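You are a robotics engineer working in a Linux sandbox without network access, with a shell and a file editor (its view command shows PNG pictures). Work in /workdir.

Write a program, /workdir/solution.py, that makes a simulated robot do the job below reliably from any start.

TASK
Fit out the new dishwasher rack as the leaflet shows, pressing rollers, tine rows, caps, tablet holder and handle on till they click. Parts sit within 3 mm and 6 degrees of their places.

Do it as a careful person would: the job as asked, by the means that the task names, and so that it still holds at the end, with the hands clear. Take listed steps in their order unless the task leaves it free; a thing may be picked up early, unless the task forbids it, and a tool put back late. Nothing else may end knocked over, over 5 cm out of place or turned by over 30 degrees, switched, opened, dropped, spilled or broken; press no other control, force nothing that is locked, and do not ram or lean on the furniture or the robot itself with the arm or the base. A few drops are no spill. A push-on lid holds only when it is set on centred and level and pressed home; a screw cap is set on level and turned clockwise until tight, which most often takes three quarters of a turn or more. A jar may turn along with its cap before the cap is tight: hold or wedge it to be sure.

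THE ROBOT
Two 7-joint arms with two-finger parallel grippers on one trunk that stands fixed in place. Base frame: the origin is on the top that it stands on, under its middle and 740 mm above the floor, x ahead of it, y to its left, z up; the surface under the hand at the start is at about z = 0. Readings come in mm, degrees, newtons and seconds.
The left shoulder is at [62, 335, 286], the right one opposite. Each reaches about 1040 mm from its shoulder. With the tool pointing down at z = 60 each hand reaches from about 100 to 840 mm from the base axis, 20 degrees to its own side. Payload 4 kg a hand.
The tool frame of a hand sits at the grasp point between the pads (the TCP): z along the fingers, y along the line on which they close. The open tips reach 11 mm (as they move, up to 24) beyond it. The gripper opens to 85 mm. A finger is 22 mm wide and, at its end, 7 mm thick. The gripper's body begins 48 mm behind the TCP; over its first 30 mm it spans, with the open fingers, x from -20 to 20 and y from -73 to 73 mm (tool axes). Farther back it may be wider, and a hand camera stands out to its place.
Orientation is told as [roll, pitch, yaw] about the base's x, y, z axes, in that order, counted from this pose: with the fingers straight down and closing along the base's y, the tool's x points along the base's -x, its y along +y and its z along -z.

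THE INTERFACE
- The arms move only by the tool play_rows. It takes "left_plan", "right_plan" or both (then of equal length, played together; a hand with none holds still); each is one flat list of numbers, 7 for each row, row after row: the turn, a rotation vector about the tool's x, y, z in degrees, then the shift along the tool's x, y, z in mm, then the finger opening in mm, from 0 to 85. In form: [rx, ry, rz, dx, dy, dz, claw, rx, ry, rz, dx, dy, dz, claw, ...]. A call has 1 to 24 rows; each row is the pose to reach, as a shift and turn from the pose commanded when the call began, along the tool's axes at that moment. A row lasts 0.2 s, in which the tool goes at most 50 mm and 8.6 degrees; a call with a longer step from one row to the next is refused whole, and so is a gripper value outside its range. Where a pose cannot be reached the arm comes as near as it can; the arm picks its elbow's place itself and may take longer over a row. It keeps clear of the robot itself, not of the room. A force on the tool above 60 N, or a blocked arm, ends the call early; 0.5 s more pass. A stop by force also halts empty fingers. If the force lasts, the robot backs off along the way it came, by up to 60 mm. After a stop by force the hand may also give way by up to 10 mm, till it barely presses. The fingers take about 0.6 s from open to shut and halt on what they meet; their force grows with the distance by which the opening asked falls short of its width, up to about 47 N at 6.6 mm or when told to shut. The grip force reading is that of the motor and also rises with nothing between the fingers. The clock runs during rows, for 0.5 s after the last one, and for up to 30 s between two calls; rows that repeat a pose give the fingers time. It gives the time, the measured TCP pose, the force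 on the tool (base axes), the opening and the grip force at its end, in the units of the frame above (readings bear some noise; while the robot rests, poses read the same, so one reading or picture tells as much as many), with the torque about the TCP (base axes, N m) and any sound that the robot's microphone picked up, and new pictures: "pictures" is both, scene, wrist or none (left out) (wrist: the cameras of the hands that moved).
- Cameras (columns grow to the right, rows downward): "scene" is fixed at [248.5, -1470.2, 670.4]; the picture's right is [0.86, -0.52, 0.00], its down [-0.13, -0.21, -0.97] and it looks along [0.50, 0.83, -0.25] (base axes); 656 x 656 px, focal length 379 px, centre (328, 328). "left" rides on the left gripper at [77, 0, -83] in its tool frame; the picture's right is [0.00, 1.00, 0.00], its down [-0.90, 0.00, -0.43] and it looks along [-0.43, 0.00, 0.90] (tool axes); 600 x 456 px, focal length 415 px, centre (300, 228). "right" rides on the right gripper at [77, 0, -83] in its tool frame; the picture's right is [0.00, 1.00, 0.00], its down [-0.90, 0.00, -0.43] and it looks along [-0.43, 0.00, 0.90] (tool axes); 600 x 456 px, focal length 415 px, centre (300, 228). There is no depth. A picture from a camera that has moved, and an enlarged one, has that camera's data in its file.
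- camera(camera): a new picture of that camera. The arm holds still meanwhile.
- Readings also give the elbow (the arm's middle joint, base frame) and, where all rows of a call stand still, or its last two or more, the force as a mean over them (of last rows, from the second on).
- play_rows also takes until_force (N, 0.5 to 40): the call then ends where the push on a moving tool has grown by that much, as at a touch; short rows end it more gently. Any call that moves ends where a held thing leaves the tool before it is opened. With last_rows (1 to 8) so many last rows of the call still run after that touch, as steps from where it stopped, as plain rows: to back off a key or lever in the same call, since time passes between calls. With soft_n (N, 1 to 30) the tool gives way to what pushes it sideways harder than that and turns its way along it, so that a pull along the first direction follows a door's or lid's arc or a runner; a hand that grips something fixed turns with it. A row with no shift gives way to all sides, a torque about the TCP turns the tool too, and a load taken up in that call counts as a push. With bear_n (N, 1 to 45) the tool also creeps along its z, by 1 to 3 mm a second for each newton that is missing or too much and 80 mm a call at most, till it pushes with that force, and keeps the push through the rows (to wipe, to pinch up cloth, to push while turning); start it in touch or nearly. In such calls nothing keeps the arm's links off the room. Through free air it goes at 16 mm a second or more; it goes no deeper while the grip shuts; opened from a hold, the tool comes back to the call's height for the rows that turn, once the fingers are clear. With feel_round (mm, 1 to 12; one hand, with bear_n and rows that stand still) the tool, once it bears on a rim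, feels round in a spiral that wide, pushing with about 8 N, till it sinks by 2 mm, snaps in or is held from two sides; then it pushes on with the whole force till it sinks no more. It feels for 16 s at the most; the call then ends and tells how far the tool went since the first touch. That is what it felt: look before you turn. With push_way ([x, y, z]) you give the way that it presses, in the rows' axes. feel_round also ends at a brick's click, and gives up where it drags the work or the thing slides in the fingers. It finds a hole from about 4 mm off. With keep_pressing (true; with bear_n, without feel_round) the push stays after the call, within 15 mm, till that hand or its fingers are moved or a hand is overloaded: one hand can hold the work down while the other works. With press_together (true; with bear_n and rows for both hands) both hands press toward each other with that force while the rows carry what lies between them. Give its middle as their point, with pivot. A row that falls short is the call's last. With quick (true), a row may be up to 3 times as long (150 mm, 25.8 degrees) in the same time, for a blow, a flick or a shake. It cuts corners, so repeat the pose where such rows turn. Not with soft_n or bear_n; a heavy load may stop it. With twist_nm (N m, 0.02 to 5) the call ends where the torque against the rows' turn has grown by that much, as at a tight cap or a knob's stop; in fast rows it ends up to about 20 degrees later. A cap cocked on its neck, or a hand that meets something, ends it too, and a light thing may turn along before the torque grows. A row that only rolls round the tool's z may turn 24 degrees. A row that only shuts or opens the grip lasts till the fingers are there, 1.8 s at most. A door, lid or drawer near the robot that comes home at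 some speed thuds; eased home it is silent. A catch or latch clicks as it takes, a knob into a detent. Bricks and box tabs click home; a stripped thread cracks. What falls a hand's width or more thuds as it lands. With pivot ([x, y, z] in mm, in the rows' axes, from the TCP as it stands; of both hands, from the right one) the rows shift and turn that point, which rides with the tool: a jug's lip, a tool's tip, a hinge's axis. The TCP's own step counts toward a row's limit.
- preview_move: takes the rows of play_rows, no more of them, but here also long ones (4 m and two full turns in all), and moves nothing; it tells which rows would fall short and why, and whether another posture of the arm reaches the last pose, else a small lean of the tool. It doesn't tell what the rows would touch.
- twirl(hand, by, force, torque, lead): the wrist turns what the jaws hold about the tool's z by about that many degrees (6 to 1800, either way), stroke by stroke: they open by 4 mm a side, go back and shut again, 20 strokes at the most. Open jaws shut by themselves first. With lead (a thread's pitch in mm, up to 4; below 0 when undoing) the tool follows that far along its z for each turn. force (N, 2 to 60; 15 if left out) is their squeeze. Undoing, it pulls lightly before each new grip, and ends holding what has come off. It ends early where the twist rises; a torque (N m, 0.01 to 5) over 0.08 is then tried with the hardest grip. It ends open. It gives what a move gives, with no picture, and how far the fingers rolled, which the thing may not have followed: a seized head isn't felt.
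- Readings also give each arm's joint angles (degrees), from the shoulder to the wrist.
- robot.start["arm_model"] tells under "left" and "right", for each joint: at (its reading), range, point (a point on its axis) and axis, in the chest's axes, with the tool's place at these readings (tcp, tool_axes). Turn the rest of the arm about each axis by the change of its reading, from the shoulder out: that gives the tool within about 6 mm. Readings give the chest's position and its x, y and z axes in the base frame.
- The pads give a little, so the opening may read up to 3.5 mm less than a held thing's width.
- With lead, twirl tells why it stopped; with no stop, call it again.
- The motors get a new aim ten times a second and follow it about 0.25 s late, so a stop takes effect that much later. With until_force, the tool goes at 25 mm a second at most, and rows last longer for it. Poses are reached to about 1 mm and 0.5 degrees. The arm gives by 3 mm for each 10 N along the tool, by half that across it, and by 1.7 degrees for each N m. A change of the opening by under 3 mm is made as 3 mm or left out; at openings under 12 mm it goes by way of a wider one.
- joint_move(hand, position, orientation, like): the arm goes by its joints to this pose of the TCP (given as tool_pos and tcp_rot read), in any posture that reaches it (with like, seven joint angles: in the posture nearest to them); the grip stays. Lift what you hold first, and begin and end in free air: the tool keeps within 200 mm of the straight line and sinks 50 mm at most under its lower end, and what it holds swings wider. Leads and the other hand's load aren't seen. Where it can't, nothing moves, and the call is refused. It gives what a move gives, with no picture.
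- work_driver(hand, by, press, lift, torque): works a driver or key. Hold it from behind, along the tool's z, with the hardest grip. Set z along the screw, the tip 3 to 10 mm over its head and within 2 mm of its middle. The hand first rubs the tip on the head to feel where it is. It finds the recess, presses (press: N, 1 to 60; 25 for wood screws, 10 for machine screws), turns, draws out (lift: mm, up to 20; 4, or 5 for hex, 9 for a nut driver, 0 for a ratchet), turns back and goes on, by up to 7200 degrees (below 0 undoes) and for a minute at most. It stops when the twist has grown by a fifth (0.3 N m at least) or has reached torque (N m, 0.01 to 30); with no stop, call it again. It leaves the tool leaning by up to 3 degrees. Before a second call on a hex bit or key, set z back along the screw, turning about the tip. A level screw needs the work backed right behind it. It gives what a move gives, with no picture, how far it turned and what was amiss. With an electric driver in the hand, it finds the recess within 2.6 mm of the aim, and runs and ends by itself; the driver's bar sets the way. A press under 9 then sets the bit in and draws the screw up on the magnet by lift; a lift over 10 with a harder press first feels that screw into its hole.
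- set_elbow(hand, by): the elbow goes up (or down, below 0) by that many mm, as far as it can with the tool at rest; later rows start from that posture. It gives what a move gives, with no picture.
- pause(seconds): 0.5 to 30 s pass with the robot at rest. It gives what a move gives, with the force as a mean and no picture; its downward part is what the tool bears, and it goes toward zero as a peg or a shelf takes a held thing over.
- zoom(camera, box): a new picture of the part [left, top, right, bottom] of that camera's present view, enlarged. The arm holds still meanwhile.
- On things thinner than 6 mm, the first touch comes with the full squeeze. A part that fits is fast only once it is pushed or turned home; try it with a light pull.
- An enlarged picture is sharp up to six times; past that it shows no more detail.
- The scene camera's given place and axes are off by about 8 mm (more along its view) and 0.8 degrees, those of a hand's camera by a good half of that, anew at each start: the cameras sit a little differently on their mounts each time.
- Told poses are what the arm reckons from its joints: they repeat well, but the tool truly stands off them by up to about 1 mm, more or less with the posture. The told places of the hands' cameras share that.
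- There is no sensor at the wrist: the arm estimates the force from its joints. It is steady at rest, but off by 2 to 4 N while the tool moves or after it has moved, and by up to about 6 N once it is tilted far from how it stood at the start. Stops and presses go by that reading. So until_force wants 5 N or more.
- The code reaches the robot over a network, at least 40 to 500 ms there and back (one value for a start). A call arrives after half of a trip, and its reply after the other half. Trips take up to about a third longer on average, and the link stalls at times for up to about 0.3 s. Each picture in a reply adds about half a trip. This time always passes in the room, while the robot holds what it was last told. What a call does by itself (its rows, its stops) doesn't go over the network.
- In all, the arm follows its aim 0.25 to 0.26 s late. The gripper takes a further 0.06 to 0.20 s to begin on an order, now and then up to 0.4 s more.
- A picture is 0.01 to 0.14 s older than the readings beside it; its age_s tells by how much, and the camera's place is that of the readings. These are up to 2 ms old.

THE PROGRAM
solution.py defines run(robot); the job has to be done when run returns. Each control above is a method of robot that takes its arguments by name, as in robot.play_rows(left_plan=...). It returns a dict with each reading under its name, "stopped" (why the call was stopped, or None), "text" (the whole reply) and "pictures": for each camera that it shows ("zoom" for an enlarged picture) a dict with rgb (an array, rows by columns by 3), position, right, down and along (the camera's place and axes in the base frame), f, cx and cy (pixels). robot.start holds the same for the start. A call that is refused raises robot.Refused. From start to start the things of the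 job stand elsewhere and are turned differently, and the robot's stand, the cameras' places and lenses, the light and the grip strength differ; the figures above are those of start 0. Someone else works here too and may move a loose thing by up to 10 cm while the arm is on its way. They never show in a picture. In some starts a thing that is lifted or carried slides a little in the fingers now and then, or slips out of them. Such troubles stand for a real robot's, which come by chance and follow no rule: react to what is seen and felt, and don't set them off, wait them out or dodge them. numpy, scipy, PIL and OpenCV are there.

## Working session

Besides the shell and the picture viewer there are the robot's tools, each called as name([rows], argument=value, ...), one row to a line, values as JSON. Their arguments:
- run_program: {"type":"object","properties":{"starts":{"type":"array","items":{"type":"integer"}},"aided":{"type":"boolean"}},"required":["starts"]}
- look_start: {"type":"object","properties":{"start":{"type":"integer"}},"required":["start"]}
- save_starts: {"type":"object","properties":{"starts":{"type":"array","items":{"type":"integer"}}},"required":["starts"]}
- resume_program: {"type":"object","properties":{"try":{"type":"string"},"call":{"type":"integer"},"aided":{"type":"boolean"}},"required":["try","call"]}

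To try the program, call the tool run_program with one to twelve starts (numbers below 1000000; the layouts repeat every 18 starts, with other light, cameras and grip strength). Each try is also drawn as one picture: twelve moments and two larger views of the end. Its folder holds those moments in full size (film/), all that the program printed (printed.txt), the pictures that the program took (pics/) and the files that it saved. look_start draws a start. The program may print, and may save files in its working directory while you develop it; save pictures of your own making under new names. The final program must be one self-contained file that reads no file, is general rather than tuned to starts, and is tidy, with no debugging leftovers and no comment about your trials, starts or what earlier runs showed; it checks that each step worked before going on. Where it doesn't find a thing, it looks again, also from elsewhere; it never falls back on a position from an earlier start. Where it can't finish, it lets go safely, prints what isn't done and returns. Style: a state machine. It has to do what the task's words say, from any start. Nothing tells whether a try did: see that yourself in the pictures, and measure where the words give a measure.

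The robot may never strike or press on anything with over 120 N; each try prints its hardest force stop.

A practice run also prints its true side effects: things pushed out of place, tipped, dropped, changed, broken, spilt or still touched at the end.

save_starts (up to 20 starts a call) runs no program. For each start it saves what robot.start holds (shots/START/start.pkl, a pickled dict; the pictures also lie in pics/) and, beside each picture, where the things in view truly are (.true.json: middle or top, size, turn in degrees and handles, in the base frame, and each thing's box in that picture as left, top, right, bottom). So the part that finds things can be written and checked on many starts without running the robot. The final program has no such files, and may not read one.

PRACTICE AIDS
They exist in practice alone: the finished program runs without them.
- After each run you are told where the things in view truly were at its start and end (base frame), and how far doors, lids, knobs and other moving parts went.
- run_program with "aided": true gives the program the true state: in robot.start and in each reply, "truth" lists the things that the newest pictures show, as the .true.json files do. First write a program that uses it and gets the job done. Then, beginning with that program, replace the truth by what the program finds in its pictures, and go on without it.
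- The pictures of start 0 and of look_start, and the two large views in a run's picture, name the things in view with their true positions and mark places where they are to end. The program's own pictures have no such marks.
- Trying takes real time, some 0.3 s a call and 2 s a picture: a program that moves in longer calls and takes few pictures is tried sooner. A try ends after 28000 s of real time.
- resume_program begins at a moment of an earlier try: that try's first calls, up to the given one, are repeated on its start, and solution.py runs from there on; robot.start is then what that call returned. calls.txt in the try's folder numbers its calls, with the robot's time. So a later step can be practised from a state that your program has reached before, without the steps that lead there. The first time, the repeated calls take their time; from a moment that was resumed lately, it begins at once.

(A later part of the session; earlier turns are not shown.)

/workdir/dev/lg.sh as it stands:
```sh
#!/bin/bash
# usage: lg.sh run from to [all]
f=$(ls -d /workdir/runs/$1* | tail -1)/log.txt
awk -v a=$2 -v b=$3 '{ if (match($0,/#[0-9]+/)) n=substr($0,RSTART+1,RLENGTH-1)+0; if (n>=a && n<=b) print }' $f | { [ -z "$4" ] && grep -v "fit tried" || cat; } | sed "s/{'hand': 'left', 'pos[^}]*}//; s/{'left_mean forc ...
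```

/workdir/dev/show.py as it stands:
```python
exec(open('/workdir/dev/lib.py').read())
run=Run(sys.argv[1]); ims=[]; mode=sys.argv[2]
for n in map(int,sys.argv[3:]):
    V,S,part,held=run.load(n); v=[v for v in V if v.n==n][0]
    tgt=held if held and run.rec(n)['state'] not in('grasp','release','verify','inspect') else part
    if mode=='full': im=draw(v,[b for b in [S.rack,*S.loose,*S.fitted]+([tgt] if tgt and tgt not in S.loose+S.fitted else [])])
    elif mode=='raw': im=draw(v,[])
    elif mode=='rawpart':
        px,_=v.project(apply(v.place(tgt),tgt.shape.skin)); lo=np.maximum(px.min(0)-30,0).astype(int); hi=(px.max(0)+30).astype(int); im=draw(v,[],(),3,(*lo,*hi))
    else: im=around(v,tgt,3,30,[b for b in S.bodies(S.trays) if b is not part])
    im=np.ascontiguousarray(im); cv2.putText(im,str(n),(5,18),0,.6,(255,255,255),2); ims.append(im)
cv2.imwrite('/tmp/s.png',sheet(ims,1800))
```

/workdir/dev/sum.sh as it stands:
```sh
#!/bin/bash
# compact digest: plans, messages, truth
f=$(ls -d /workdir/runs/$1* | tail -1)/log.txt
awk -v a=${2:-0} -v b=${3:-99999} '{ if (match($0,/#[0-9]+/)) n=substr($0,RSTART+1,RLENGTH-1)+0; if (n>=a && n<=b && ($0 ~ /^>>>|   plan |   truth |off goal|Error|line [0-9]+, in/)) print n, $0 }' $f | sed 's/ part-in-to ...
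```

run_program(starts=[39,43,36,52,29,35,55,58], aided=true)

```text
start 39: the program ran to its end; ended at 903 s after 477 calls; force stops 0; side effects: none; picture: runs/033_start39/film.png
truly, at the start (base frame, mm): wire rack frame middle [463.0, 385.0, 44.0], turned 45.0 degrees; cutlery holder middle [663.0, 529.0, 35.0], turned 45.0 degrees; cutlery divider middle [722.0, 589.0, 45.0], turned 45.0 degrees; tine row middle [371.0, -10.0, 30.0], turned 45.0 degrees; tine row middle [334.0, 26.0, 30.0], turned 45.0 degrees; tine row middle [298.0, 63.0, 30.0], turned 45.0 degrees; tine row middle [261.0, 100.0, 30.0], turned 45.0 degrees; rack handle middle [198.0, 168.0, 13.0], turned 55.0 degrees; roller clip middle [764.0, 410.0, 21.0], turned 45.0 degrees; roller clip middle [802.0, 449.0, 21.0], turned 45.0 degrees; roller clip middle [841.0, 488.0, 21.0], turned 45.0 degrees; prong cap middle [451.0, 62.0, 11.0], turned -125.0 degrees; prong cap middle [445.0, 117.0, 11.0], turned -137.0 degrees; prong cap middle [342.0, 190.0, 11.0], turned 80.0 degrees; prong cap middle [281.0, 202.0, 11.0], turned 72.0 degrees; prong cap middle [420.0, 101.0, 11.0], turned -6.0 degrees
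truly, at the end (base frame, mm): wire rack frame middle [507.0, 353.0, 44.0], turned 44.0 degrees; cutlery holder middle [663.0, 529.0, 35.0], turned 45.0 degrees; cutlery divider middle [722.0, 589.0, 45.0], turned 45.0 degrees; tine row middle [519.0, 276.0, 36.0], turned 44.0 degrees; tine row middle [427.0, 370.0, 36.0], turned 44.0 degrees; tine row middle [458.0, 338.0, 36.0], turned 44.0 degrees; tine row middle [489.0, 307.0, 36.0], turned 44.0 degrees; rack handle middle [198.0, 168.0, 13.0], turned 55.0 degrees; roller clip middle [764.0, 410.0, 21.0], turned 45.0 degrees; roller clip middle [802.0, 449.0, 21.0], turned 45.0 degrees; roller clip middle [841.0, 488.0, 21.0], turned 45.0 degrees; prong cap middle [340.0, 191.0, 11.0], turned 167.0 degrees; prong cap middle [299.0, 295.0, 7.0], turned 49.0 degrees; leaflet middle [240.0, 569.0, 133.0], turned 60.0 degrees; parts tray middle [311.0, 92.0, 6.0], turned 45.0 degrees; parts tray middle [756.0, 538.0, 6.0], turned 45.0 degrees
fitted a tine row
fitted a tine row
tine row: the rack was not where it had been
tine row: the way was blocked
tine row: the way was blocked
tine row: the way was blocked
fitted a tine row
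fitted a tine row
a tine row is no longer on its seat
fitted a tine row
the rack is fitted out

start 43: the program ran to its end; ended at 618 s after 285 calls; force stops 0; side effects: none; picture: runs/033_start43/film.png
truly, at the start (base frame, mm): wire rack frame middle [459.0, 400.0, 44.0], turned 41.0 degrees; cutlery holder middle [663.0, 529.0, 35.0], turned 45.0 degrees; cutlery divider middle [722.0, 589.0, 45.0], turned 45.0 degrees; tine row middle [371.0, -10.0, 30.0], turned 45.0 degrees; tine row middle [334.0, 26.0, 30.0], turned 45.0 degrees; tine row middle [298.0, 63.0, 30.0], turned 45.0 degrees; tine row middle [261.0, 100.0, 30.0], turned 45.0 degrees; rack handle middle [198.0, 127.0, 15.0], turned 45.0 degrees; roller clip middle [764.0, 410.0, 21.0], turned 45.0 degrees; roller clip middle [802.0, 449.0, 21.0], turned 45.0 degrees; roller clip middle [841.0, 488.0, 21.0], turned 45.0 degrees; roller clip middle [965.0, 544.0, 9.0], turned 60.0 degrees; prong cap middle [460.0, 95.0, 11.0], turned 168.0 degrees; prong cap middle [423.0, 134.0, 11.0], turned -93.0 degrees; prong cap middle [272.0, 173.0, 11.0], turned -123.0 degrees; prong cap middle [450.0, 57.0, 11.0], turned -160.0 degrees
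truly, at the end (base frame, mm): wire rack frame middle [458.0, 403.0, 44.0], turned 40.0 degrees; cutlery holder middle [663.0, 529.0, 35.0], turned 45.0 degrees; cutlery divider middle [722.0, 589.0, 45.0], turned 45.0 degrees; tine row middle [380.0, 425.0, 36.0], turned -140.0 degrees; tine row middle [408.0, 392.0, 36.0], turned -140.0 degrees; tine row middle [437.0, 358.0, 36.0], turned -140.0 degrees; tine row middle [465.0, 325.0, 36.0], turned -140.0 degrees; rack handle middle [198.0, 127.0, 15.0], turned 45.0 degrees; roller clip middle [764.0, 410.0, 21.0], turned 45.0 degrees; roller clip middle [802.0, 449.0, 21.0], turned 45.0 degrees; roller clip middle [841.0, 488.0, 21.0], turned 45.0 degrees; roller clip middle [965.0, 544.0, 9.0], turned 60.0 degrees; prong cap middle [297.0, 298.0, 7.0], turned 46.0 degrees; leaflet middle [261.0, 550.0, 133.0], turned 46.0 degrees; parts tray middle [311.0, 92.0, 6.0], turned 45.0 degrees
tine row: it did not go on its seat
tine row: it did not go on its seat
tine row: it slid in the fingers
fitted a tine row
fitted a tine row
fitted a tine row
fitted a tine row
the rack is fitted out

start 36: the program ran to its end; ended at 568 s after 267 calls; force stops 0; side effects: none; picture: runs/033_start36/film.png
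truly, at the start (base frame, mm): wire rack frame middle [462.0, 394.0, 44.0], turned 46.0 degrees; cutlery holder middle [663.0, 529.0, 35.0], turned 45.0 degrees; cutlery divider middle [723.0, 588.0, 45.0], turned 45.0 degrees; tine row middle [371.0, -11.0, 30.0], turned 45.0 degrees; tine row middle [334.0, 26.0, 30.0], turned 45.0 degrees; tine row middle [298.0, 63.0, 30.0], turned 45.0 degrees; tine row middle [260.0, 126.0, 12.0], turned -124.0 degrees; rack handle middle [167.0, 130.0, 13.0], turned -143.0 degrees; roller clip middle [764.0, 410.0, 21.0], turned 45.0 degrees; roller clip middle [803.0, 449.0, 21.0], turned 45.0 degrees; roller clip middle [841.0, 488.0, 21.0], turned 45.0 degrees; roller clip middle [945.0, 568.0, 9.0], turned -127.0 degrees; prong cap middle [435.0, 117.0, 11.0], turned 173.0 degrees; prong cap middle [447.0, 68.0, 11.0], turned -172.0 degrees; prong cap middle [522.0, 96.0, 7.0], turned -4.0 degrees; prong cap middle [369.0, 192.0, 11.0], turned -58.0 degrees
truly, at the end (base frame, mm): wire rack frame middle [462.0, 394.0, 44.0], turned 46.0 degrees; cutlery holder middle [663.0, 529.0, 35.0], turned 45.0 degrees; cutlery divider middle [723.0, 588.0, 45.0], turned 45.0 degrees; tine row middle [413.0, 378.0, 36.0], turned -134.0 degrees; tine row middle [444.0, 347.0, 36.0], turned 46.0 degrees; tine row middle [476.0, 317.0, 36.0], turned 46.0 degrees; tine row middle [381.0, 409.0, 36.0], turned -134.0 degrees; rack handle middle [167.0, 130.0, 13.0], turned -143.0 degrees; roller clip middle [764.0, 410.0, 21.0], turned 45.0 degrees; roller clip middle [803.0, 449.0, 21.0], turned 45.0 degrees; roller clip middle [841.0, 488.0, 21.0], turned 45.0 degrees; roller clip middle [945.0, 568.0, 9.0], turned -127.0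 degrees; tablet holder middle [758.0, 656.0, 18.0], turned 93.0 degrees; leaflet middle [282.0, 568.0, 133.0], turned 45.0 degrees; parts tray middle [311.0, 92.0, 6.0], turned 45.0 degrees
fitted a tine row
fitted a tine row
fitted a tine row
fitted a tine row
the rack is fitted out

start 52: the program ran to its end; ended at 513 s after 283 calls; force stops 0; side effects: none; picture: runs/033_start52/film.png
truly, at the start (base frame, mm): wire rack frame middle [494.0, 360.0, 44.0], turned -134.0 degrees; cutlery holder middle [663.0, 529.0, 35.0], turned 45.0 degrees; cutlery divider middle [722.0, 589.0, 45.0], turned 45.0 degrees; tine row middle [371.0, -10.0, 30.0], turned 45.0 degrees; tine row middle [334.0, 26.0, 30.0], turned 45.0 degrees; tine row middle [298.0, 63.0, 30.0], turned 45.0 degrees; tine row middle [261.0, 100.0, 30.0], turned 45.0 degrees; rack handle middle [146.0, 204.0, 9.0], turned 12.0 degrees; roller clip middle [764.0, 410.0, 21.0], turned 45.0 degrees; roller clip middle [802.0, 449.0, 21.0], turned 45.0 degrees; roller clip middle [841.0, 488.0, 21.0], turned 45.0 degrees; roller clip middle [827.0, 690.0, 9.0], turned -146.0 degrees; prong cap middle [427.0, 83.0, 11.0], turned 108.0 degrees; prong cap middle [324.0, 230.0, 11.0], turned -101.0 degrees; prong cap middle [298.0, 187.0, 11.0], turned 118.0 degrees; prong cap middle [385.0, 208.0, 7.0], turned 128.0 degrees
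truly, at the end (base frame, mm): wire rack frame middle [494.0, 360.0, 44.0], turned -134.0 degrees; cutlery holder middle [663.0, 529.0, 35.0], turned 45.0 degrees; cutlery divider middle [722.0, 589.0, 45.0], turned 45.0 degrees; tine row middle [574.0, 345.0, 36.0], turned 46.0 degrees; tine row middle [542.0, 376.0, 36.0], turned -134.0 degrees; tine row middle [511.0, 406.0, 36.0], turned -134.0 degrees; tine row middle [479.0, 437.0, 36.0], turned -134.0 degrees; rack handle middle [146.0, 204.0, 9.0], turned 12.0 degrees; roller clip middle [764.0, 410.0, 21.0], turned 45.0 degrees; roller clip middle [802.0, 449.0, 21.0], turned 45.0 degrees; roller clip middle [841.0, 488.0, 21.0], turned 45.0 degrees; roller clip middle [827.0, 690.0, 9.0], turned -146.0 degrees; prong cap middle [322.0, 230.0, 11.0], turned 169.0 degrees; prong cap middle [385.0, 208.0, 7.0], turned 128.0 degrees; tablet holder middle [966.0, 557.0, 14.0], turned 78.0 degrees; leaflet middle [277.0, 576.0, 133.0], turned 48.0 degrees
fitted a tine row
tine row: it slid in the fingers
tine row: it slid in the fingers
tine row: it slid in the fingers
tine row: it slid in the fingers
fitted a tine row
fitted a tine row
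fitted a tine row
the rack is fitted out

start 29: the program ran to its end; ended at 512 s after 277 calls; force stops 0; side effects: none; picture: runs/033_start29/film.png
truly, at the start (base frame, mm): wire rack frame middle [535.0, 329.0, 44.0], turned 142.0 degrees; cutlery holder middle [645.0, 532.0, 35.0], turned 40.0 degrees; cutlery divider middle [710.0, 585.0, 45.0], turned 40.0 degrees; tine row middle [371.0, -11.0, 30.0], turned 45.0 degrees; tine row middle [334.0, 26.0, 30.0], turned 45.0 degrees; tine row middle [298.0, 63.0, 30.0], turned 45.0 degrees; tine row middle [261.0, 100.0, 30.0], turned 45.0 degrees; rack handle middle [324.0, 297.0, 9.0], turned -25.0 degrees; roller clip middle [734.0, 404.0, 21.0], turned 40.0 degrees; roller clip middle [776.0, 439.0, 21.0], turned 40.0 degrees; roller clip middle [819.0, 474.0, 21.0], turned 40.0 degrees; roller clip middle [989.0, 564.0, 9.0], turned -176.0 degrees; prong cap middle [421.0, 131.0, 11.0], turned -81.0 degrees; prong cap middle [414.0, 110.0, 14.0], turned 45.0 degrees; prong cap middle [268.0, 235.0, 11.0], turned -91.0 degrees; prong cap middle [490.0, 71.0, 11.0], turned 142.0 degrees
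truly, at the end (base frame, mm): wire rack frame middle [535.0, 329.0, 44.0], turned 142.0 degrees; cutlery holder middle [645.0, 532.0, 35.0], turned 40.0 degrees; cutlery divider middle [710.0, 585.0, 45.0], turned 40.0 degrees; tine row middle [529.0, 247.0, 36.0], turned -38.0 degrees; tine row middle [556.0, 282.0, 36.0], turned 142.0 degrees; tine row middle [583.0, 317.0, 36.0], turned 142.0 degrees; tine row middle [610.0, 352.0, 36.0], turned 142.0 degrees; rack handle middle [324.0, 297.0, 9.0], turned -25.0 degrees; roller clip middle [734.0, 404.0, 21.0], turned 40.0 degrees; roller clip middle [776.0, 439.0, 21.0], turned 40.0 degrees; roller clip middle [819.0, 474.0, 21.0], turned 40.0 degrees; prong cap middle [449.0, 48.0, 11.0], turned -158.0 degrees; leaflet middle [285.0, 555.0, 133.0], turned 46.0 degrees; parts tray middle [311.0, 92.0, 6.0], turned 45.0 degrees; parts tray middle [739.0, 531.0, 6.0], turned 40.0 degrees
fitted a tine row
fitted a tine row
fitted a tine row
fitted a tine row
the rack is fitted out

start 35: the program ran to its end; ended at 593 s after 309 calls; force stops 0; side effects: none; picture: runs/033_start35/film.png
truly, at the start (base frame, mm): wire rack frame middle [512.0, 335.0, 44.0], turned 124.0 degrees; cutlery holder middle [630.0, 536.0, 35.0], turned 43.0 degrees; cutlery divider middle [691.0, 594.0, 45.0], turned 43.0 degrees; tine row middle [371.0, -10.0, 30.0], turned 45.0 degrees; tine row middle [334.0, 26.0, 30.0], turned 45.0 degrees; tine row middle [294.0, 46.0, 12.0], turned -136.0 degrees; tine row middle [261.0, 100.0, 30.0], turned 45.0 degrees; rack handle middle [198.0, 127.0, 15.0], turned 45.0 degrees; roller clip middle [727.0, 414.0, 21.0], turned 43.0 degrees; roller clip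 middle [767.0, 452.0, 21.0], turned 43.0 degrees; roller clip middle [807.0, 490.0, 21.0], turned 43.0 degrees; roller clip middle [765.0, 758.0, 9.0], turned 7.0 degrees; prong cap middle [338.0, 255.0, 7.0], turned 128.0 degrees; prong cap middle [327.0, 190.0, 11.0], turned -170.0 degrees; prong cap middle [291.0, 175.0, 11.0], turned 18.0 degrees; prong cap middle [421.0, 88.0, 11.0], turned 118.0 degrees
truly, at the end (base frame, mm): wire rack frame middle [512.0, 333.0, 44.0], turned 124.0 degrees; cutlery holder middle [630.0, 536.0, 35.0], turned 43.0 degrees; cutlery divider middle [691.0, 594.0, 45.0], turned 43.0 degrees; tine row middle [517.0, 282.0, 36.0], turned 124.0 degrees; tine row middle [553.0, 307.0, 36.0], turned 124.0 degrees; tine row middle [480.0, 258.0, 36.0], turned -56.0 degrees; tine row middle [590.0, 331.0, 36.0], turned -56.0 degrees; rack handle middle [198.0, 127.0, 15.0], turned 45.0 degrees; roller clip middle [727.0, 414.0, 21.0], turned 43.0 degrees; roller clip middle [767.0, 452.0, 21.0], turned 43.0 degrees; roller clip middle [807.0, 490.0, 21.0], turned 43.0 degrees; prong cap middle [338.0, 255.0, 7.0], turned 128.0 degrees; tablet holder middle [805.0, 601.0, 18.0], turned 20.0 degrees; leaflet middle [269.0, 538.0, 133.0], turned 52.0 degrees; parts tray middle [311.0, 92.0, 6.0], turned 45.0 degrees; parts tray middle [724.0, 542.0, 6.0], turned 43.0 degrees
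tine row: it did not go on its seat
fitted a tine row
fitted a tine row
fitted a tine row
fitted a tine row
the rack is fitted out

start 55: the program ran to its end; ended at 580 s after 315 calls; force stops 0; side effects: none; picture: runs/033_start55/film.png
truly, at the start (base frame, mm): wire rack frame middle [492.0, 372.0, 44.0], turned 46.0 degrees; cutlery holder middle [663.0, 529.0, 35.0], turned 45.0 degrees; cutlery divider middle [722.0, 589.0, 45.0], turned 45.0 degrees; tine row middle [371.0, -10.0, 30.0], turned 45.0 degrees; tine row middle [334.0, 26.0, 30.0], turned 45.0 degrees; tine row middle [298.0, 63.0, 30.0], turned 45.0 degrees; tine row middle [273.0, 97.0, 12.0], turned -142.0 degrees; rack handle middle [122.0, 189.0, 9.0], turned 59.0 degrees; roller clip middle [764.0, 410.0, 21.0], turned 45.0 degrees; roller clip middle [802.0, 449.0, 21.0], turned 45.0 degrees; roller clip middle [841.0, 488.0, 21.0], turned 45.0 degrees; roller clip middle [961.0, 540.0, 9.0], turned 46.0 degrees; prong cap middle [443.0, 117.0, 11.0], turned 162.0 degrees; prong cap middle [350.0, 241.0, 7.0], turned 29.0 degrees; prong cap middle [420.0, 84.0, 11.0], turned -109.0 degrees; prong cap middle [295.0, 258.0, 11.0], turned 127.0 degrees
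truly, at the end (base frame, mm): wire rack frame middle [493.0, 372.0, 44.0], turned 46.0 degrees; cutlery holder middle [663.0, 529.0, 35.0], turned 45.0 degrees; cutlery divider middle [722.0, 589.0, 45.0], turned 45.0 degrees; tine row middle [444.0, 357.0, 36.0], turned 46.0 degrees; tine row middle [475.0, 326.0, 36.0], turned 46.0 degrees; tine row middle [507.0, 295.0, 36.0], turned 46.0 degrees; tine row middle [412.0, 388.0, 36.0], turned -134.0 degrees; rack handle middle [122.0, 189.0, 9.0], turned 59.0 degrees; roller clip middle [764.0, 410.0, 21.0], turned 45.0 degrees; roller clip middle [802.0, 449.0, 21.0], turned 45.0 degrees; roller clip middle [841.0, 488.0, 21.0], turned 45.0 degrees; roller clip middle [961.0, 540.0, 9.0], turned 46.0 degrees; leaflet middle [300.0, 556.0, 133.0], turned 35.0 degrees; parts tray middle [311.0, 92.0, 6.0], turned 45.0 degrees
fitted a tine row
tine row: the way was blocked
fitted a tine row
fitted a tine row
fitted a tine row
the rack is fitted out

start 58: the program ran to its end; ended at 522 s after 266 calls; force stops 0; side effects: none; picture: runs/033_start58/film.png
truly, at the start (base frame, mm): wire rack frame middle [517.0, 381.0, 44.0], turned 126.0 degrees; cutlery holder middle [667.0, 516.0, 35.0], turned 45.0 degrees; cutlery divider middle [726.0, 576.0, 45.0], turned 45.0 degrees; tine row middle [371.0, -10.0, 30.0], turned 45.0 degrees; tine row middle [334.0, 26.0, 30.0], turned 45.0 degrees; tine row middle [298.0, 63.0, 30.0], turned 45.0 degrees; tine row middle [237.0, 124.0, 12.0], turned 108.0 degrees; rack handle middle [339.0, 293.0, 9.0], turned -43.0 degrees; roller clip middle [767.0, 397.0, 21.0], turned 45.0 degrees; roller clip middle [806.0, 436.0, 21.0], turned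 45.0 degrees; roller clip middle [845.0, 475.0, 21.0], turned 45.0 degrees; roller clip middle [884.0, 514.0, 21.0], turned 45.0 degrees; prong cap middle [467.0, 95.0, 11.0], turned -48.0 degrees; prong cap middle [318.0, 185.0, 11.0], turned -108.0 degrees; prong cap middle [482.0, 72.0, 11.0], turned -144.0 degrees; prong cap middle [415.0, 140.0, 11.0], turned -11.0 degrees
truly, at the end (base frame, mm): wire rack frame middle [518.0, 381.0, 44.0], turned 126.0 degrees; cutlery holder middle [667.0, 516.0, 35.0], turned 45.0 degrees; cutlery divider middle [726.0, 576.0, 45.0], turned 45.0 degrees; tine row middle [525.0, 330.0, 36.0], turned 126.0 degrees; tine row middle [560.0, 356.0, 36.0], turned 126.0 degrees; tine row middle [596.0, 382.0, 36.0], turned 126.0 degrees; tine row middle [489.0, 304.0, 36.0], turned 126.0 degrees; rack handle middle [339.0, 293.0, 9.0], turned -43.0 degrees; roller clip middle [767.0, 397.0, 21.0], turned 45.0 degrees; roller clip middle [806.0, 436.0, 21.0], turned 45.0 degrees; roller clip middle [845.0, 475.0, 21.0], turned 45.0 degrees; roller clip middle [884.0, 514.0, 21.0], turned 45.0 degrees; tablet holder middle [971.0, 542.0, 14.0], turned 79.0 degrees; leaflet middle [246.0, 570.0, 133.0], turned 42.0 degrees; parts tray middle [760.0, 525.0, 6.0], turned 45.0 degrees; parts tray middle [311.0, 92.0, 6.0], turned 45.0 degrees
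fitted a tine row
fitted a tine row
fitted a tine row
fitted a tine row
the rack is fitted out
```

```bash
cd /workdir && for s in 39 43 52 35 55; do dev/sum.sh 033_start$s | tr -d '\n' | cut -c1-1500; echo; echo; done
```

```text
29 T row [0.8 -0.5 -0.2] 0 mine 0 [4.0, 56.0];29 plan S0.0 h0 0d/0>0u/0 g20,20;53 off goal j [-0.2 -0.2 1.4 -0. -0.4 -0.1] ;65 T row [0.9 0. -0.1] 0 mine 0 [11.0, 63.0];81 >>> fitted a tine row;81 T row [0.8 0.3 -0.2] 0 mine 0 [10.0, 62.0];87 T row [0.5 -0.1 -0.3] 0 mine 0 [4.0, 56.0];87 plan S0.0 h0 0d/0>0d/0 g20,20;113 off goal j [0.2 -0.1 1. 0.3 -0.3 -0.] ;125 T row [0.1 0.2 0.] 0 mine 0 [11.0, 63.0];141 >>> fitted a tine row;141 T row [-0.1 0.5 0.] 0 mine 0 [10.0, 62.0];147 T row [1.4 0.2 0.] 0 mine 0 [4.0, 56.0];147 plan S0.0 h0 0d/0>0d/0 g20,20;172 >>> tine row: the rack was not where it had been;190 T row [0.4 0.1 -0.2] 0 mine 0 [4.0, 56.0];190 plan S0.0 h0 0d/0>0d/0 g20,20;209 >>> tine row: the way was blocked;231 T row [1.2 -0.4 0.2] 0 mine 0 [4.0, 56.0];231 plan S0.0 h0 0d/0>0u/0 g20,20;250 >>> tine row: the way was blocked;261 >>> tine row: the way was blocked;282 T row [0. 0.7 -0.4] 0 mine 0 [10.0, 62.0];311 T row [0.9 0.6 -0.1] 0 mine 0 [10.0, 62.0];340 T row [0.6 0.8 -0.2] 0 mine 1 [10.0, 62.0];340 >>> fitted a tine row;340 T row [0.5 0.6 -0.1] 0 mine 0 [10.0, 62.0];347 T row [0.7 0.4 -0.1] 0 mine 0 [4.0, 56.0];347 plan S6.1 h1 0d/0>0d/0 g62,62;372 off goal j [-0.6 -0.1 1.3 -0.2 -0.2 -0.1] ;381 T row [0.5 -0.4 -0.] 0 mine 0 [11.0, 63.0];397 >>> fitted a tine row;397 T row [0.6 -0.2 -0.1] 0 mine 0 [10.0, 62.0];409 >>> a tine row is no longer on its seat;417 T row [0.6 0.5 -0.3] 0 mine 0 [4.0, 56.0];417 plan S0.0 h0 0d/0>0u/0 g20,20;445 off goal j [-0.2 -0.2 0.9 0


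29 T row [-0.3 0.2 -0.] 0 mine 0 [4.0, 56.0];29 plan S0.0 h0 0d/0>0u/0 g20,20;56 off goal j [-1.3 -0.6 11.3 0.6 -0.6 -0.2] ;57 >>> tine row: it did not go on its seat;73 off goal j [-0.8 -0.3 10. -0. 0.5 0.1] ;74 >>> tine row: it did not go on its seat;78 >>> tine row: it slid in the fingers;95 off goal j [-0.8 -0.6 2.1 0. 0.1 -0.] ;104 T row [0.8 -0.4 0.5] 0 mine 0 [11.0, 63.0];120 >>> fitted a tine row;120 T row [-0.1 -0.4 0.5] 0 mine 0 [10.0, 62.0];125 T row [-0.6 0.6 -0.] 0 mine 0 [4.0, 56.0];125 plan S0.0 h0 0d/0>0u/0 g20,20;149 off goal j [-0.7 -0.4 0.8 -0.2 0.2 -0.1] ;158 T row [0.2 -0.1 0.8] 0 mine 0 [11.0, 63.0];172 >>> fitted a tine row;172 T row [-0.7 0.3 0.6] 0 mine 0 [10.0, 62.0];177 T row [0.3 0.5 -0.1] 0 mine 0 [4.0, 56.0];177 plan S0.0 h0 0d/0>0u/0 g20,20;204 off goal j [-1.3 -0.5 2.6 0.6 -0.7 -0.1] ;213 T row [-0.1 -0.5 0.7] 0 mine 0 [11.0, 63.0];227 >>> fitted a tine row;227 T row [0.2 -0.5 0.4] 0 mine 0 [10.0, 62.0];232 T row [0.1 0. -0.1] 0 mine 0 [4.0, 56.0];232 plan S6.1 h1 0u/0>0d/0 g62,62;257 off goal j [0.3 -0.5 1.3 -0.1 -0. 0.1] ;266 T row [0.5 0.1 0.4] 0 mine 0 [11.0, 63.0];280 >>> fitted a tine row;280 T row [-0.4 0.6 0.2] 0 mine 0 [10.0, 62.0];284 >>> the rack is fitted out;


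30 T row [0.2 -0.1 -0.4] 0 mine 0 [4.0, 56.0];30 plan S0.0 h0 0u/0>0u/0 g20,20;56 off goal j [-0.4 -0.2 1.3 0. 0. 0.2] ;64 T row [0.9 0.6 -0.1] 0 mine 0 [11.0, 63.0];78 >>> fitted a tine row;78 T row [0.4 0.6 -0.1] 0 mine 0 [10.0, 62.0];83 T row [0.1 0.3 -0.1] 0 mine 0 [4.0, 56.0];83 plan S0.0 h0 0u/0>0u/0 g20,20;99 >>> tine row: it slid in the fingers;105 >>> tine row: it slid in the fingers;111 >>> tine row: it slid in the fingers;117 >>> tine row: it slid in the fingers;134 T row [0.9 0.4 -0.2] 0 mine 0 [4.0, 56.0];134 plan S0.0 h0 0u/0>0u/0 g20,20;161 off goal j [0.1 0.2 1.4 -0.1 -0.2 0.1] ;170 T row [-0. 0.8 0.1] 0 mine 0 [11.0, 63.0];186 >>> fitted a tine row;186 T row [0. 1.1 0.1] 0 mine 0 [10.0, 62.0];191 T row [0.8 0.5 -0.1] 0 mine 0 [4.0, 56.0];191 plan S0.0 h0 0u/0>0u/0 g20,20;216 off goal p [0.2 0.1 0.5 0.1 -0.2 -0.1] snap;220 >>> fitted a tine row;220 T row [0.7 0. -0.3] 0 mine 0 [10.0, 62.0];226 T row [0.5 -0. 0.1] 0 mine 0 [4.0, 56.0];226 plan S6.1 h1 0u/0>0d/0 g62,62;254 off goal j [0.6 -1. 1.7 0. -0. 0.] ;263 T row [-0. 0.9 0.7] 0 mine 0 [11.0, 63.0];278 >>> fitted a tine row;278 T row [0.4 1. 0.5] 0 mine 0 [10.0, 62.0];282 >>> the rack is fitted out;


31 T row [0.3 -0.6 0.2] 0 mine 0 [4.0, 56.0];31 plan S0.0 h0 0u/0>0d/0 g20,20;60 off goal j [0. -0.8 7.6 0.2 0.1 -0.1] ;61 >>> tine row: it did not go on its seat;80 off goal p [-0.2 0.1 6.5 -0.2 -0.3 0.] snap;84 >>> fitted a tine row;84 T row [-0.5 0.4 0.3] 0 mine 0 [10.0, 62.0];89 T row [0.7 -0.1 0.1] 0 mine 0 [4.0, 56.0];89 plan S0.0 h0 0u/0>0u/0 g20,20;114 off goal j [0.5 -0.4 1.6 0.1 0.1 0.] ;124 T row [0.4 -0.5 0.1] 0 mine 0 [11.0, 63.0];140 >>> fitted a tine row;140 T row [0.5 -0.4 0.2] 0 mine 0 [10.0, 62.0];149 T row [0.4 -0.9 0.1] 0 mine 0 [4.0, 56.0];149 plan S0.0 h0 0u/0>0u/0 g20,20;174 off goal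 j [0. -0.3 1.4 0.2 -0.1 -0.1] ;184 T row [-0.3 -0.1 0.1] 0 mine 0 [11.0, 63.0];198 >>> fitted a tine row;198 T row [-0.2 -0.9 0.1] 0 mine 0 [10.0, 62.0];206 T row [-0.5 0. 0.8] 90 mine 90 [4.0, 21.0];206 plan r1:13.7 h2 0u/0>0d/0 g44,44;237 T row [-0.1 -1.1 -0.4] 90 mine 90 [4.0, 21.0];237 plan S9.3 h1 52u/0>37d/0 g62,62;276 off goal j [0.1 0.6 1.7 0.2 0.1 -0.2] ;289 T row [0. -0.1 0.6] 0 mine 0 [11.0, 63.0];304 >>> fitted a tine row;304 T row [0.4 -0.3 0.5] 0 mine 0 [10.0, 62.0];308 >>> the rack is fitted out;


30 T row [0. 0. -0.] 0 mine 0 [4.0, 56.0];30 plan S0.0 h0 0u/0>0u/0 g20,20;56 off goal j [-0.5 0.4 1.4 -0. -0.1 -0.] ;67 T row [0.6 -0.2 0.3] 0 mine 0 [11.0, 63.0];83 >>> fitted a tine row;83 T row [-0.2 0.5 0.2] 0 mine 0 [10.0, 62.0];90 T row [0.8 0.1 0.1] 0 mine 0 [4.0, 56.0];90 plan S0.0 h0 0u/0>0u/0 g20,20;116 off goal j [0.4 0.4 1.1 0.1 -0.1 0.] ;128 T row [0.5 0.6 0.2] 0 mine 0 [11.0, 63.0];133 >>> tine row: the way was blocked;145 T row [0.6 0.8 -0.2] 0 mine 0 [11.0, 63.0];161 >>> fitted a tine row;161 T row [0.2 0.5 0.2] 0 mine 0 [10.0, 62.0];166 T row [0.6 -0.5 -0.] 0 mine 0 [4.0, 56.0];166 plan S0.0 h0 0u/0>0u/0 g20,20;191 off goal j [-0.1 -0.3 1.4 0.1 -0.2 -0.] ;203 T row [-0.2 -0. 0.2] 0 mine 0 [11.0, 63.0];217 >>> fitted a tine row;217 T row [-0.1 0.2 -0.] 0 mine 0 [10.0, 62.0];223 T row [0.2 -0.1 0.3] 96 mine 95 [0.0, 22.0];223 plan r1:16.5 h2 5d/5>0d/0 g44,44;252 T row [0.1 0.2 -0.6] 90 mine 90 [4.0, 21.0];252 plan S9.9 h1 52d/0>37u/0 g62,62;281 off goal j [-0.2 0.5 1.9 -0.1 -0.2 -0.2] ;291 T row [0.2 0.2 0.1] 0 mine 0 [11.0, 63.0];309 >>> fitted a tine row;309 T row [0.4 0. -0.1] 0 mine 0 [10.0, 62.0];314 >>> the rack is fitted out;
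```

```bash
cd /workdir && dev/lg.sh 033_start39 157 180 | cut -c1-150; python3 dev/show.py 033_start39 full $(dev/lg.sh 033_start39 157 172 | grep camera | sed 's/[^0-9]//g' | head -3)
```

```text
 #157 play n=1 p[335.4 26.7 50.2] F[-0.5 0.5 1. ] w12.0/30 
 #158 play u15 n=4 p[335.2 26.5 65.6] F[-0.4 0.1 -1.8] w12.0/30 
== carry #158 t=331 cpu=38
 #159 play n=3 p[335. 26.8 149.5] F[-0.3 -0.1 -2. ] w12.0/29 
 #160 join n=0 p[425.9 192.5 149.2] F[-0.8 -0.8 -1. ] w12.0/30 
 #161 join n=0 p[427.3 370.2 148.7] F[ 0.7 -1.1 -2. ] w12.0/29 
 #162 play u7 n=8 p[428.4 369.8 116.4] F[ 0. -0.4 -1.3] w12.0/30 
 #163 camera
 fit held tine row sup 0.83 n114 d[-0.2 0.3 -0.7 -0.4 -0.5 -0.1] at[ 0.1 0.2 20.1] 
 fit follow rack sup 0.43 n800 d[ 0.1 0.4 0.1 -0.1 -0. 0. ] at[477.4 384.4 44.1] 
 fit follow rack sup 0.43 n800 d[-0. -0. 0.1 -0.1 -0. -0. ] at[477.4 384.5 44.1] 
== find_rack_again #163 t=339 cpu=39
 #164 play n=2 p[428.5 369.5 149.8] F[-0.1 -0.8 -1.7] w12.0/30 
 #165 join n=0 p[438.6 335.2 170.3] F[ 0.1 -1.7 -0.3] w12.0/30 
 #166 join n=0 p[446.7 305.2 236.1] F[-0.4 0.1 -0.8] w12.0/29 
 #167 join n=0 p[449.4 276.7 315.9] F[-0.9 -0.2 -0.6] w12.0/30 
 #168 camera
 #169 join n=0 p[475. 309.1 311.4] F[-0.6 -1.2 -1.3] w12.0/30 
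 #170 join n=0 p[507.2 345.1 312. ] F[-0.3 -0.8 1.7] w12.0/30 
 #171 join n=0 p[539.6 400.2 321.2] F[-1.5 0. -1.7] w12.0/30 
 #172 camera
 fit follow rack sup 0.93 n2507 d[ 0. 0. 0.1 -0. -0. 0. ] at[508.2 352.8 44.1] 
 fit follow rack sup 0.93 n2507 d[ 0. 0. 0.1 -0. -0. 0. ] at[508.2 352.8 44.1] 
>>> tine row: the rack was not where it had been
== replan #172 t=368 cpu=43
== carry #172 t=368 cpu=43
 #173 join n=0 p[488.1 185.2 181.7] F[0.1 1.6 0. ] w12.0/30 
 #174 join n=0 p[309.9 81.8 148.4] F[ 0.1 -1.2 -1.8] w12.0/30 
 #175 play u7 n=14 p[309.3 81.5 83.4] F[-0.5 0.8 1.3] w12.0/29 
 #176 camera
 fit held tine row sup 0.92 n105 d[-1.3 0.1 0.3 0.2 -2.1 0. ] at[-0.4 0.2 21.1] 
== set_down #176 t=380 cpu=43
 #177 play u7 n=7 p[310.5 81.2 57.3] F[ 1.1 0.9 -1.1] w12.0/30 
 #178 play u7 n=6 p[310. 81. 51.6] F[-1. 0.6 2.4] w12.0/30 
 #179 play n=1 p[309.9 81.6 50.4] F[ 0.2 0.6 -0.5] w22.0/0 
 #180 play n=5 p[309.4 80.9 75.6] F[-0.7 0.6 -1.4] w22.0/0 
```

View /tmp/s.png

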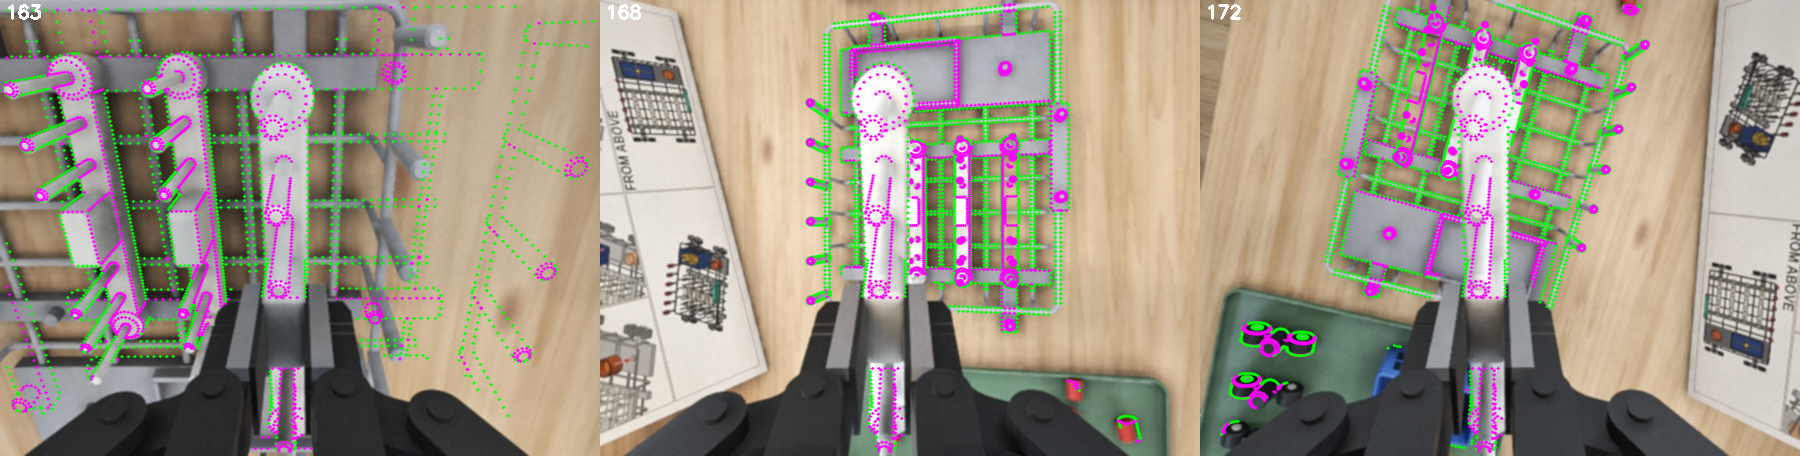

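```bash
cd /workdir && dev/lg.sh 033_start39 20 160 | grep "follow\|^==" | awk '/^==/{s=$2" "$3} /follow/{print s, $0}' | cut -c1-130; echo; for d in runs/03[123]_*; do awk '/^==/{s=$2} /fit follow/{n=$6; sub(/n/,"",n); last[s]=$5; if (n>120) print s, $5, n}' $d/log.txt | awk -v d=$(basename $d) '{c[$1]++; if(!($1 in m)||$2<m[$1]) m[$1]=$2; if ($2<0.6) l[$1]++} END{printf "%s ", d; for(k in c) if (m[k]<0.66) printf "%s min %.2f (%d of %d<.6); ",k,m[k],l[k],c[k]; print ""}'; done
```

```text
  fit follow rack sup 0.96 n3058 d[-0. 0. -0. -0. -0. 0.] at[463.7 385.2 44. ] 
carry #38  fit follow rack sup 0.06 n827 d[-0.3 0.7 -0.1 -0. 0. 0.3] at[463.4 385.9 43.9] 
carry #38  fit follow rack sup 0.64 n860 d[ 0. 0. -0.3 -0. -0. -0. ] at[477.3 384.6 43.7] 
align #42  fit follow rack sup 0.67 n559 d[-0. 0.2 -0.4 0.1 -0. -0.1] at[477.2 384.6 43.6] 
judge #52  fit follow rack sup 0.74 n476 d[-0.1 -0.2 -0.2 -0. 0.1 0.1] at[477.2 384.5 43.8] 
verify #57  fit follow rack sup 0.61 n2078 d[ 0.1 -0.3 -0.1 0. 0. -0.1] at[477.2 384.1 43.9] 
verify #57  fit follow rack sup 0.61 n2079 d[ 0. -0. -0.1 0. 0. 0. ] at[477.2 384.1 43.9] 
carry #98  fit follow rack sup 0.53 n901 d[ 0.1 0.3 -0.2 -0. -0. 0. ] at[477.3 384.4 43.8] 
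carry #98  fit follow rack sup 0.53 n902 d[ 0. 0.1 -0.3 -0. -0.1 -0. ] at[477.3 384.4 43.8] 
align #103  fit follow rack sup 0.59 n547 d[-0.2 0. -0. -0. 0. 0. ] at[477.2 384.4 44. ] 
align #103  fit follow rack sup 0.60 n548 d[-0.1 -0.1 -0. 0. 0. 0. ] at[477.2 384.4 43.9] 
judge #112  fit follow rack sup 0.59 n462 d[ 0. -0.2 -0.1 -0.1 -0. -0.1] at[477.2 384.3 43.9] 
judge #112  fit follow rack sup 0.59 n463 d[ 0.1 -0.3 -0.1 -0.1 0. -0.1] at[477.2 384.3 43.9] 
verify #117  fit follow rack sup 0.47 n2088 d[ 0.1 -0.3 0. -0. -0. -0. ] at[477.3 383.9 44. ] 
verify #117  fit follow rack sup 0.47 n2088 d[ 0. -0. 0. -0. -0. 0.] at[477.3 383.9 44. ] 

031_start19 carry min 0.34 (1 of 22<.6); judge min 0.16 (2 of 18<.6); 
031_start22 inspect min 0.63 (0 of 5<.6); judge min 0.65 (0 of 14<.6); 
031_start26 inspect min 0.60 (0 of 3<.6); 
031_start28 
031_start29 align min 0.61 (0 of 23<.6); judge min 0.60 (0 of 18<.6); 
031_start32 align min 0.61 (0 of 19<.6); judge min 0.15 (2 of 13<.6); 
031_start33 judge min 0.65 (0 of 17<.6); 
031_start35 
032_start36 align min 0.49 (7 of 29<.6); carry min 0.23 (4 of 28<.6); inspect min 0.62 (0 of 10<.6); judge min 0.50 (4 of 25<.6); look_round min 0.51 (1 of 3<.6); 
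032_start38 
032_start39 align min 0.60 (0 of 9<.6); verify min 0.62 (0 of 7<.6); judge min 0.59 (1 of 8<.6); 
032_start41 align min 0.56 (2 of 19<.6); carry min 0.63 (0 of 19<.6); judge min 0.61 (0 of 16<.6); 
032_start42 
032_start43 align min 0.52 (2 of 20<.6); verify min 0.63 (0 of 12<.6); carry min 0.23 (1 of 20<.6); inspect min 0.57 (2 of 4<.6); judge min 0.61 (0 of 15<.6); 
032_start45 align min 0.64 (0 of 19<.6); judge min 0.62 (0 of 14<.6); 
032_start48 judge min 0.38 (2 of 16<.6); 
032_start49 inspect min 0.62 (0 of 5<.6); judge min 0.65 (0 of 13<.6); 
032_start52 align min 0.51 (4 of 9<.6); judge min 0.43 (2 of 8<.6); 
033_start29 
033_start35 
033_start36 
033_start39 align min 0.59 (1 of 5<.6); verify min 0.47 (2 of 8<.6); carry min 0.06 (5 of 11<.6); judge min 0.59 (2 of 5<.6); 
033_start43 
033_start52 
033_start55 
033_start58 
```

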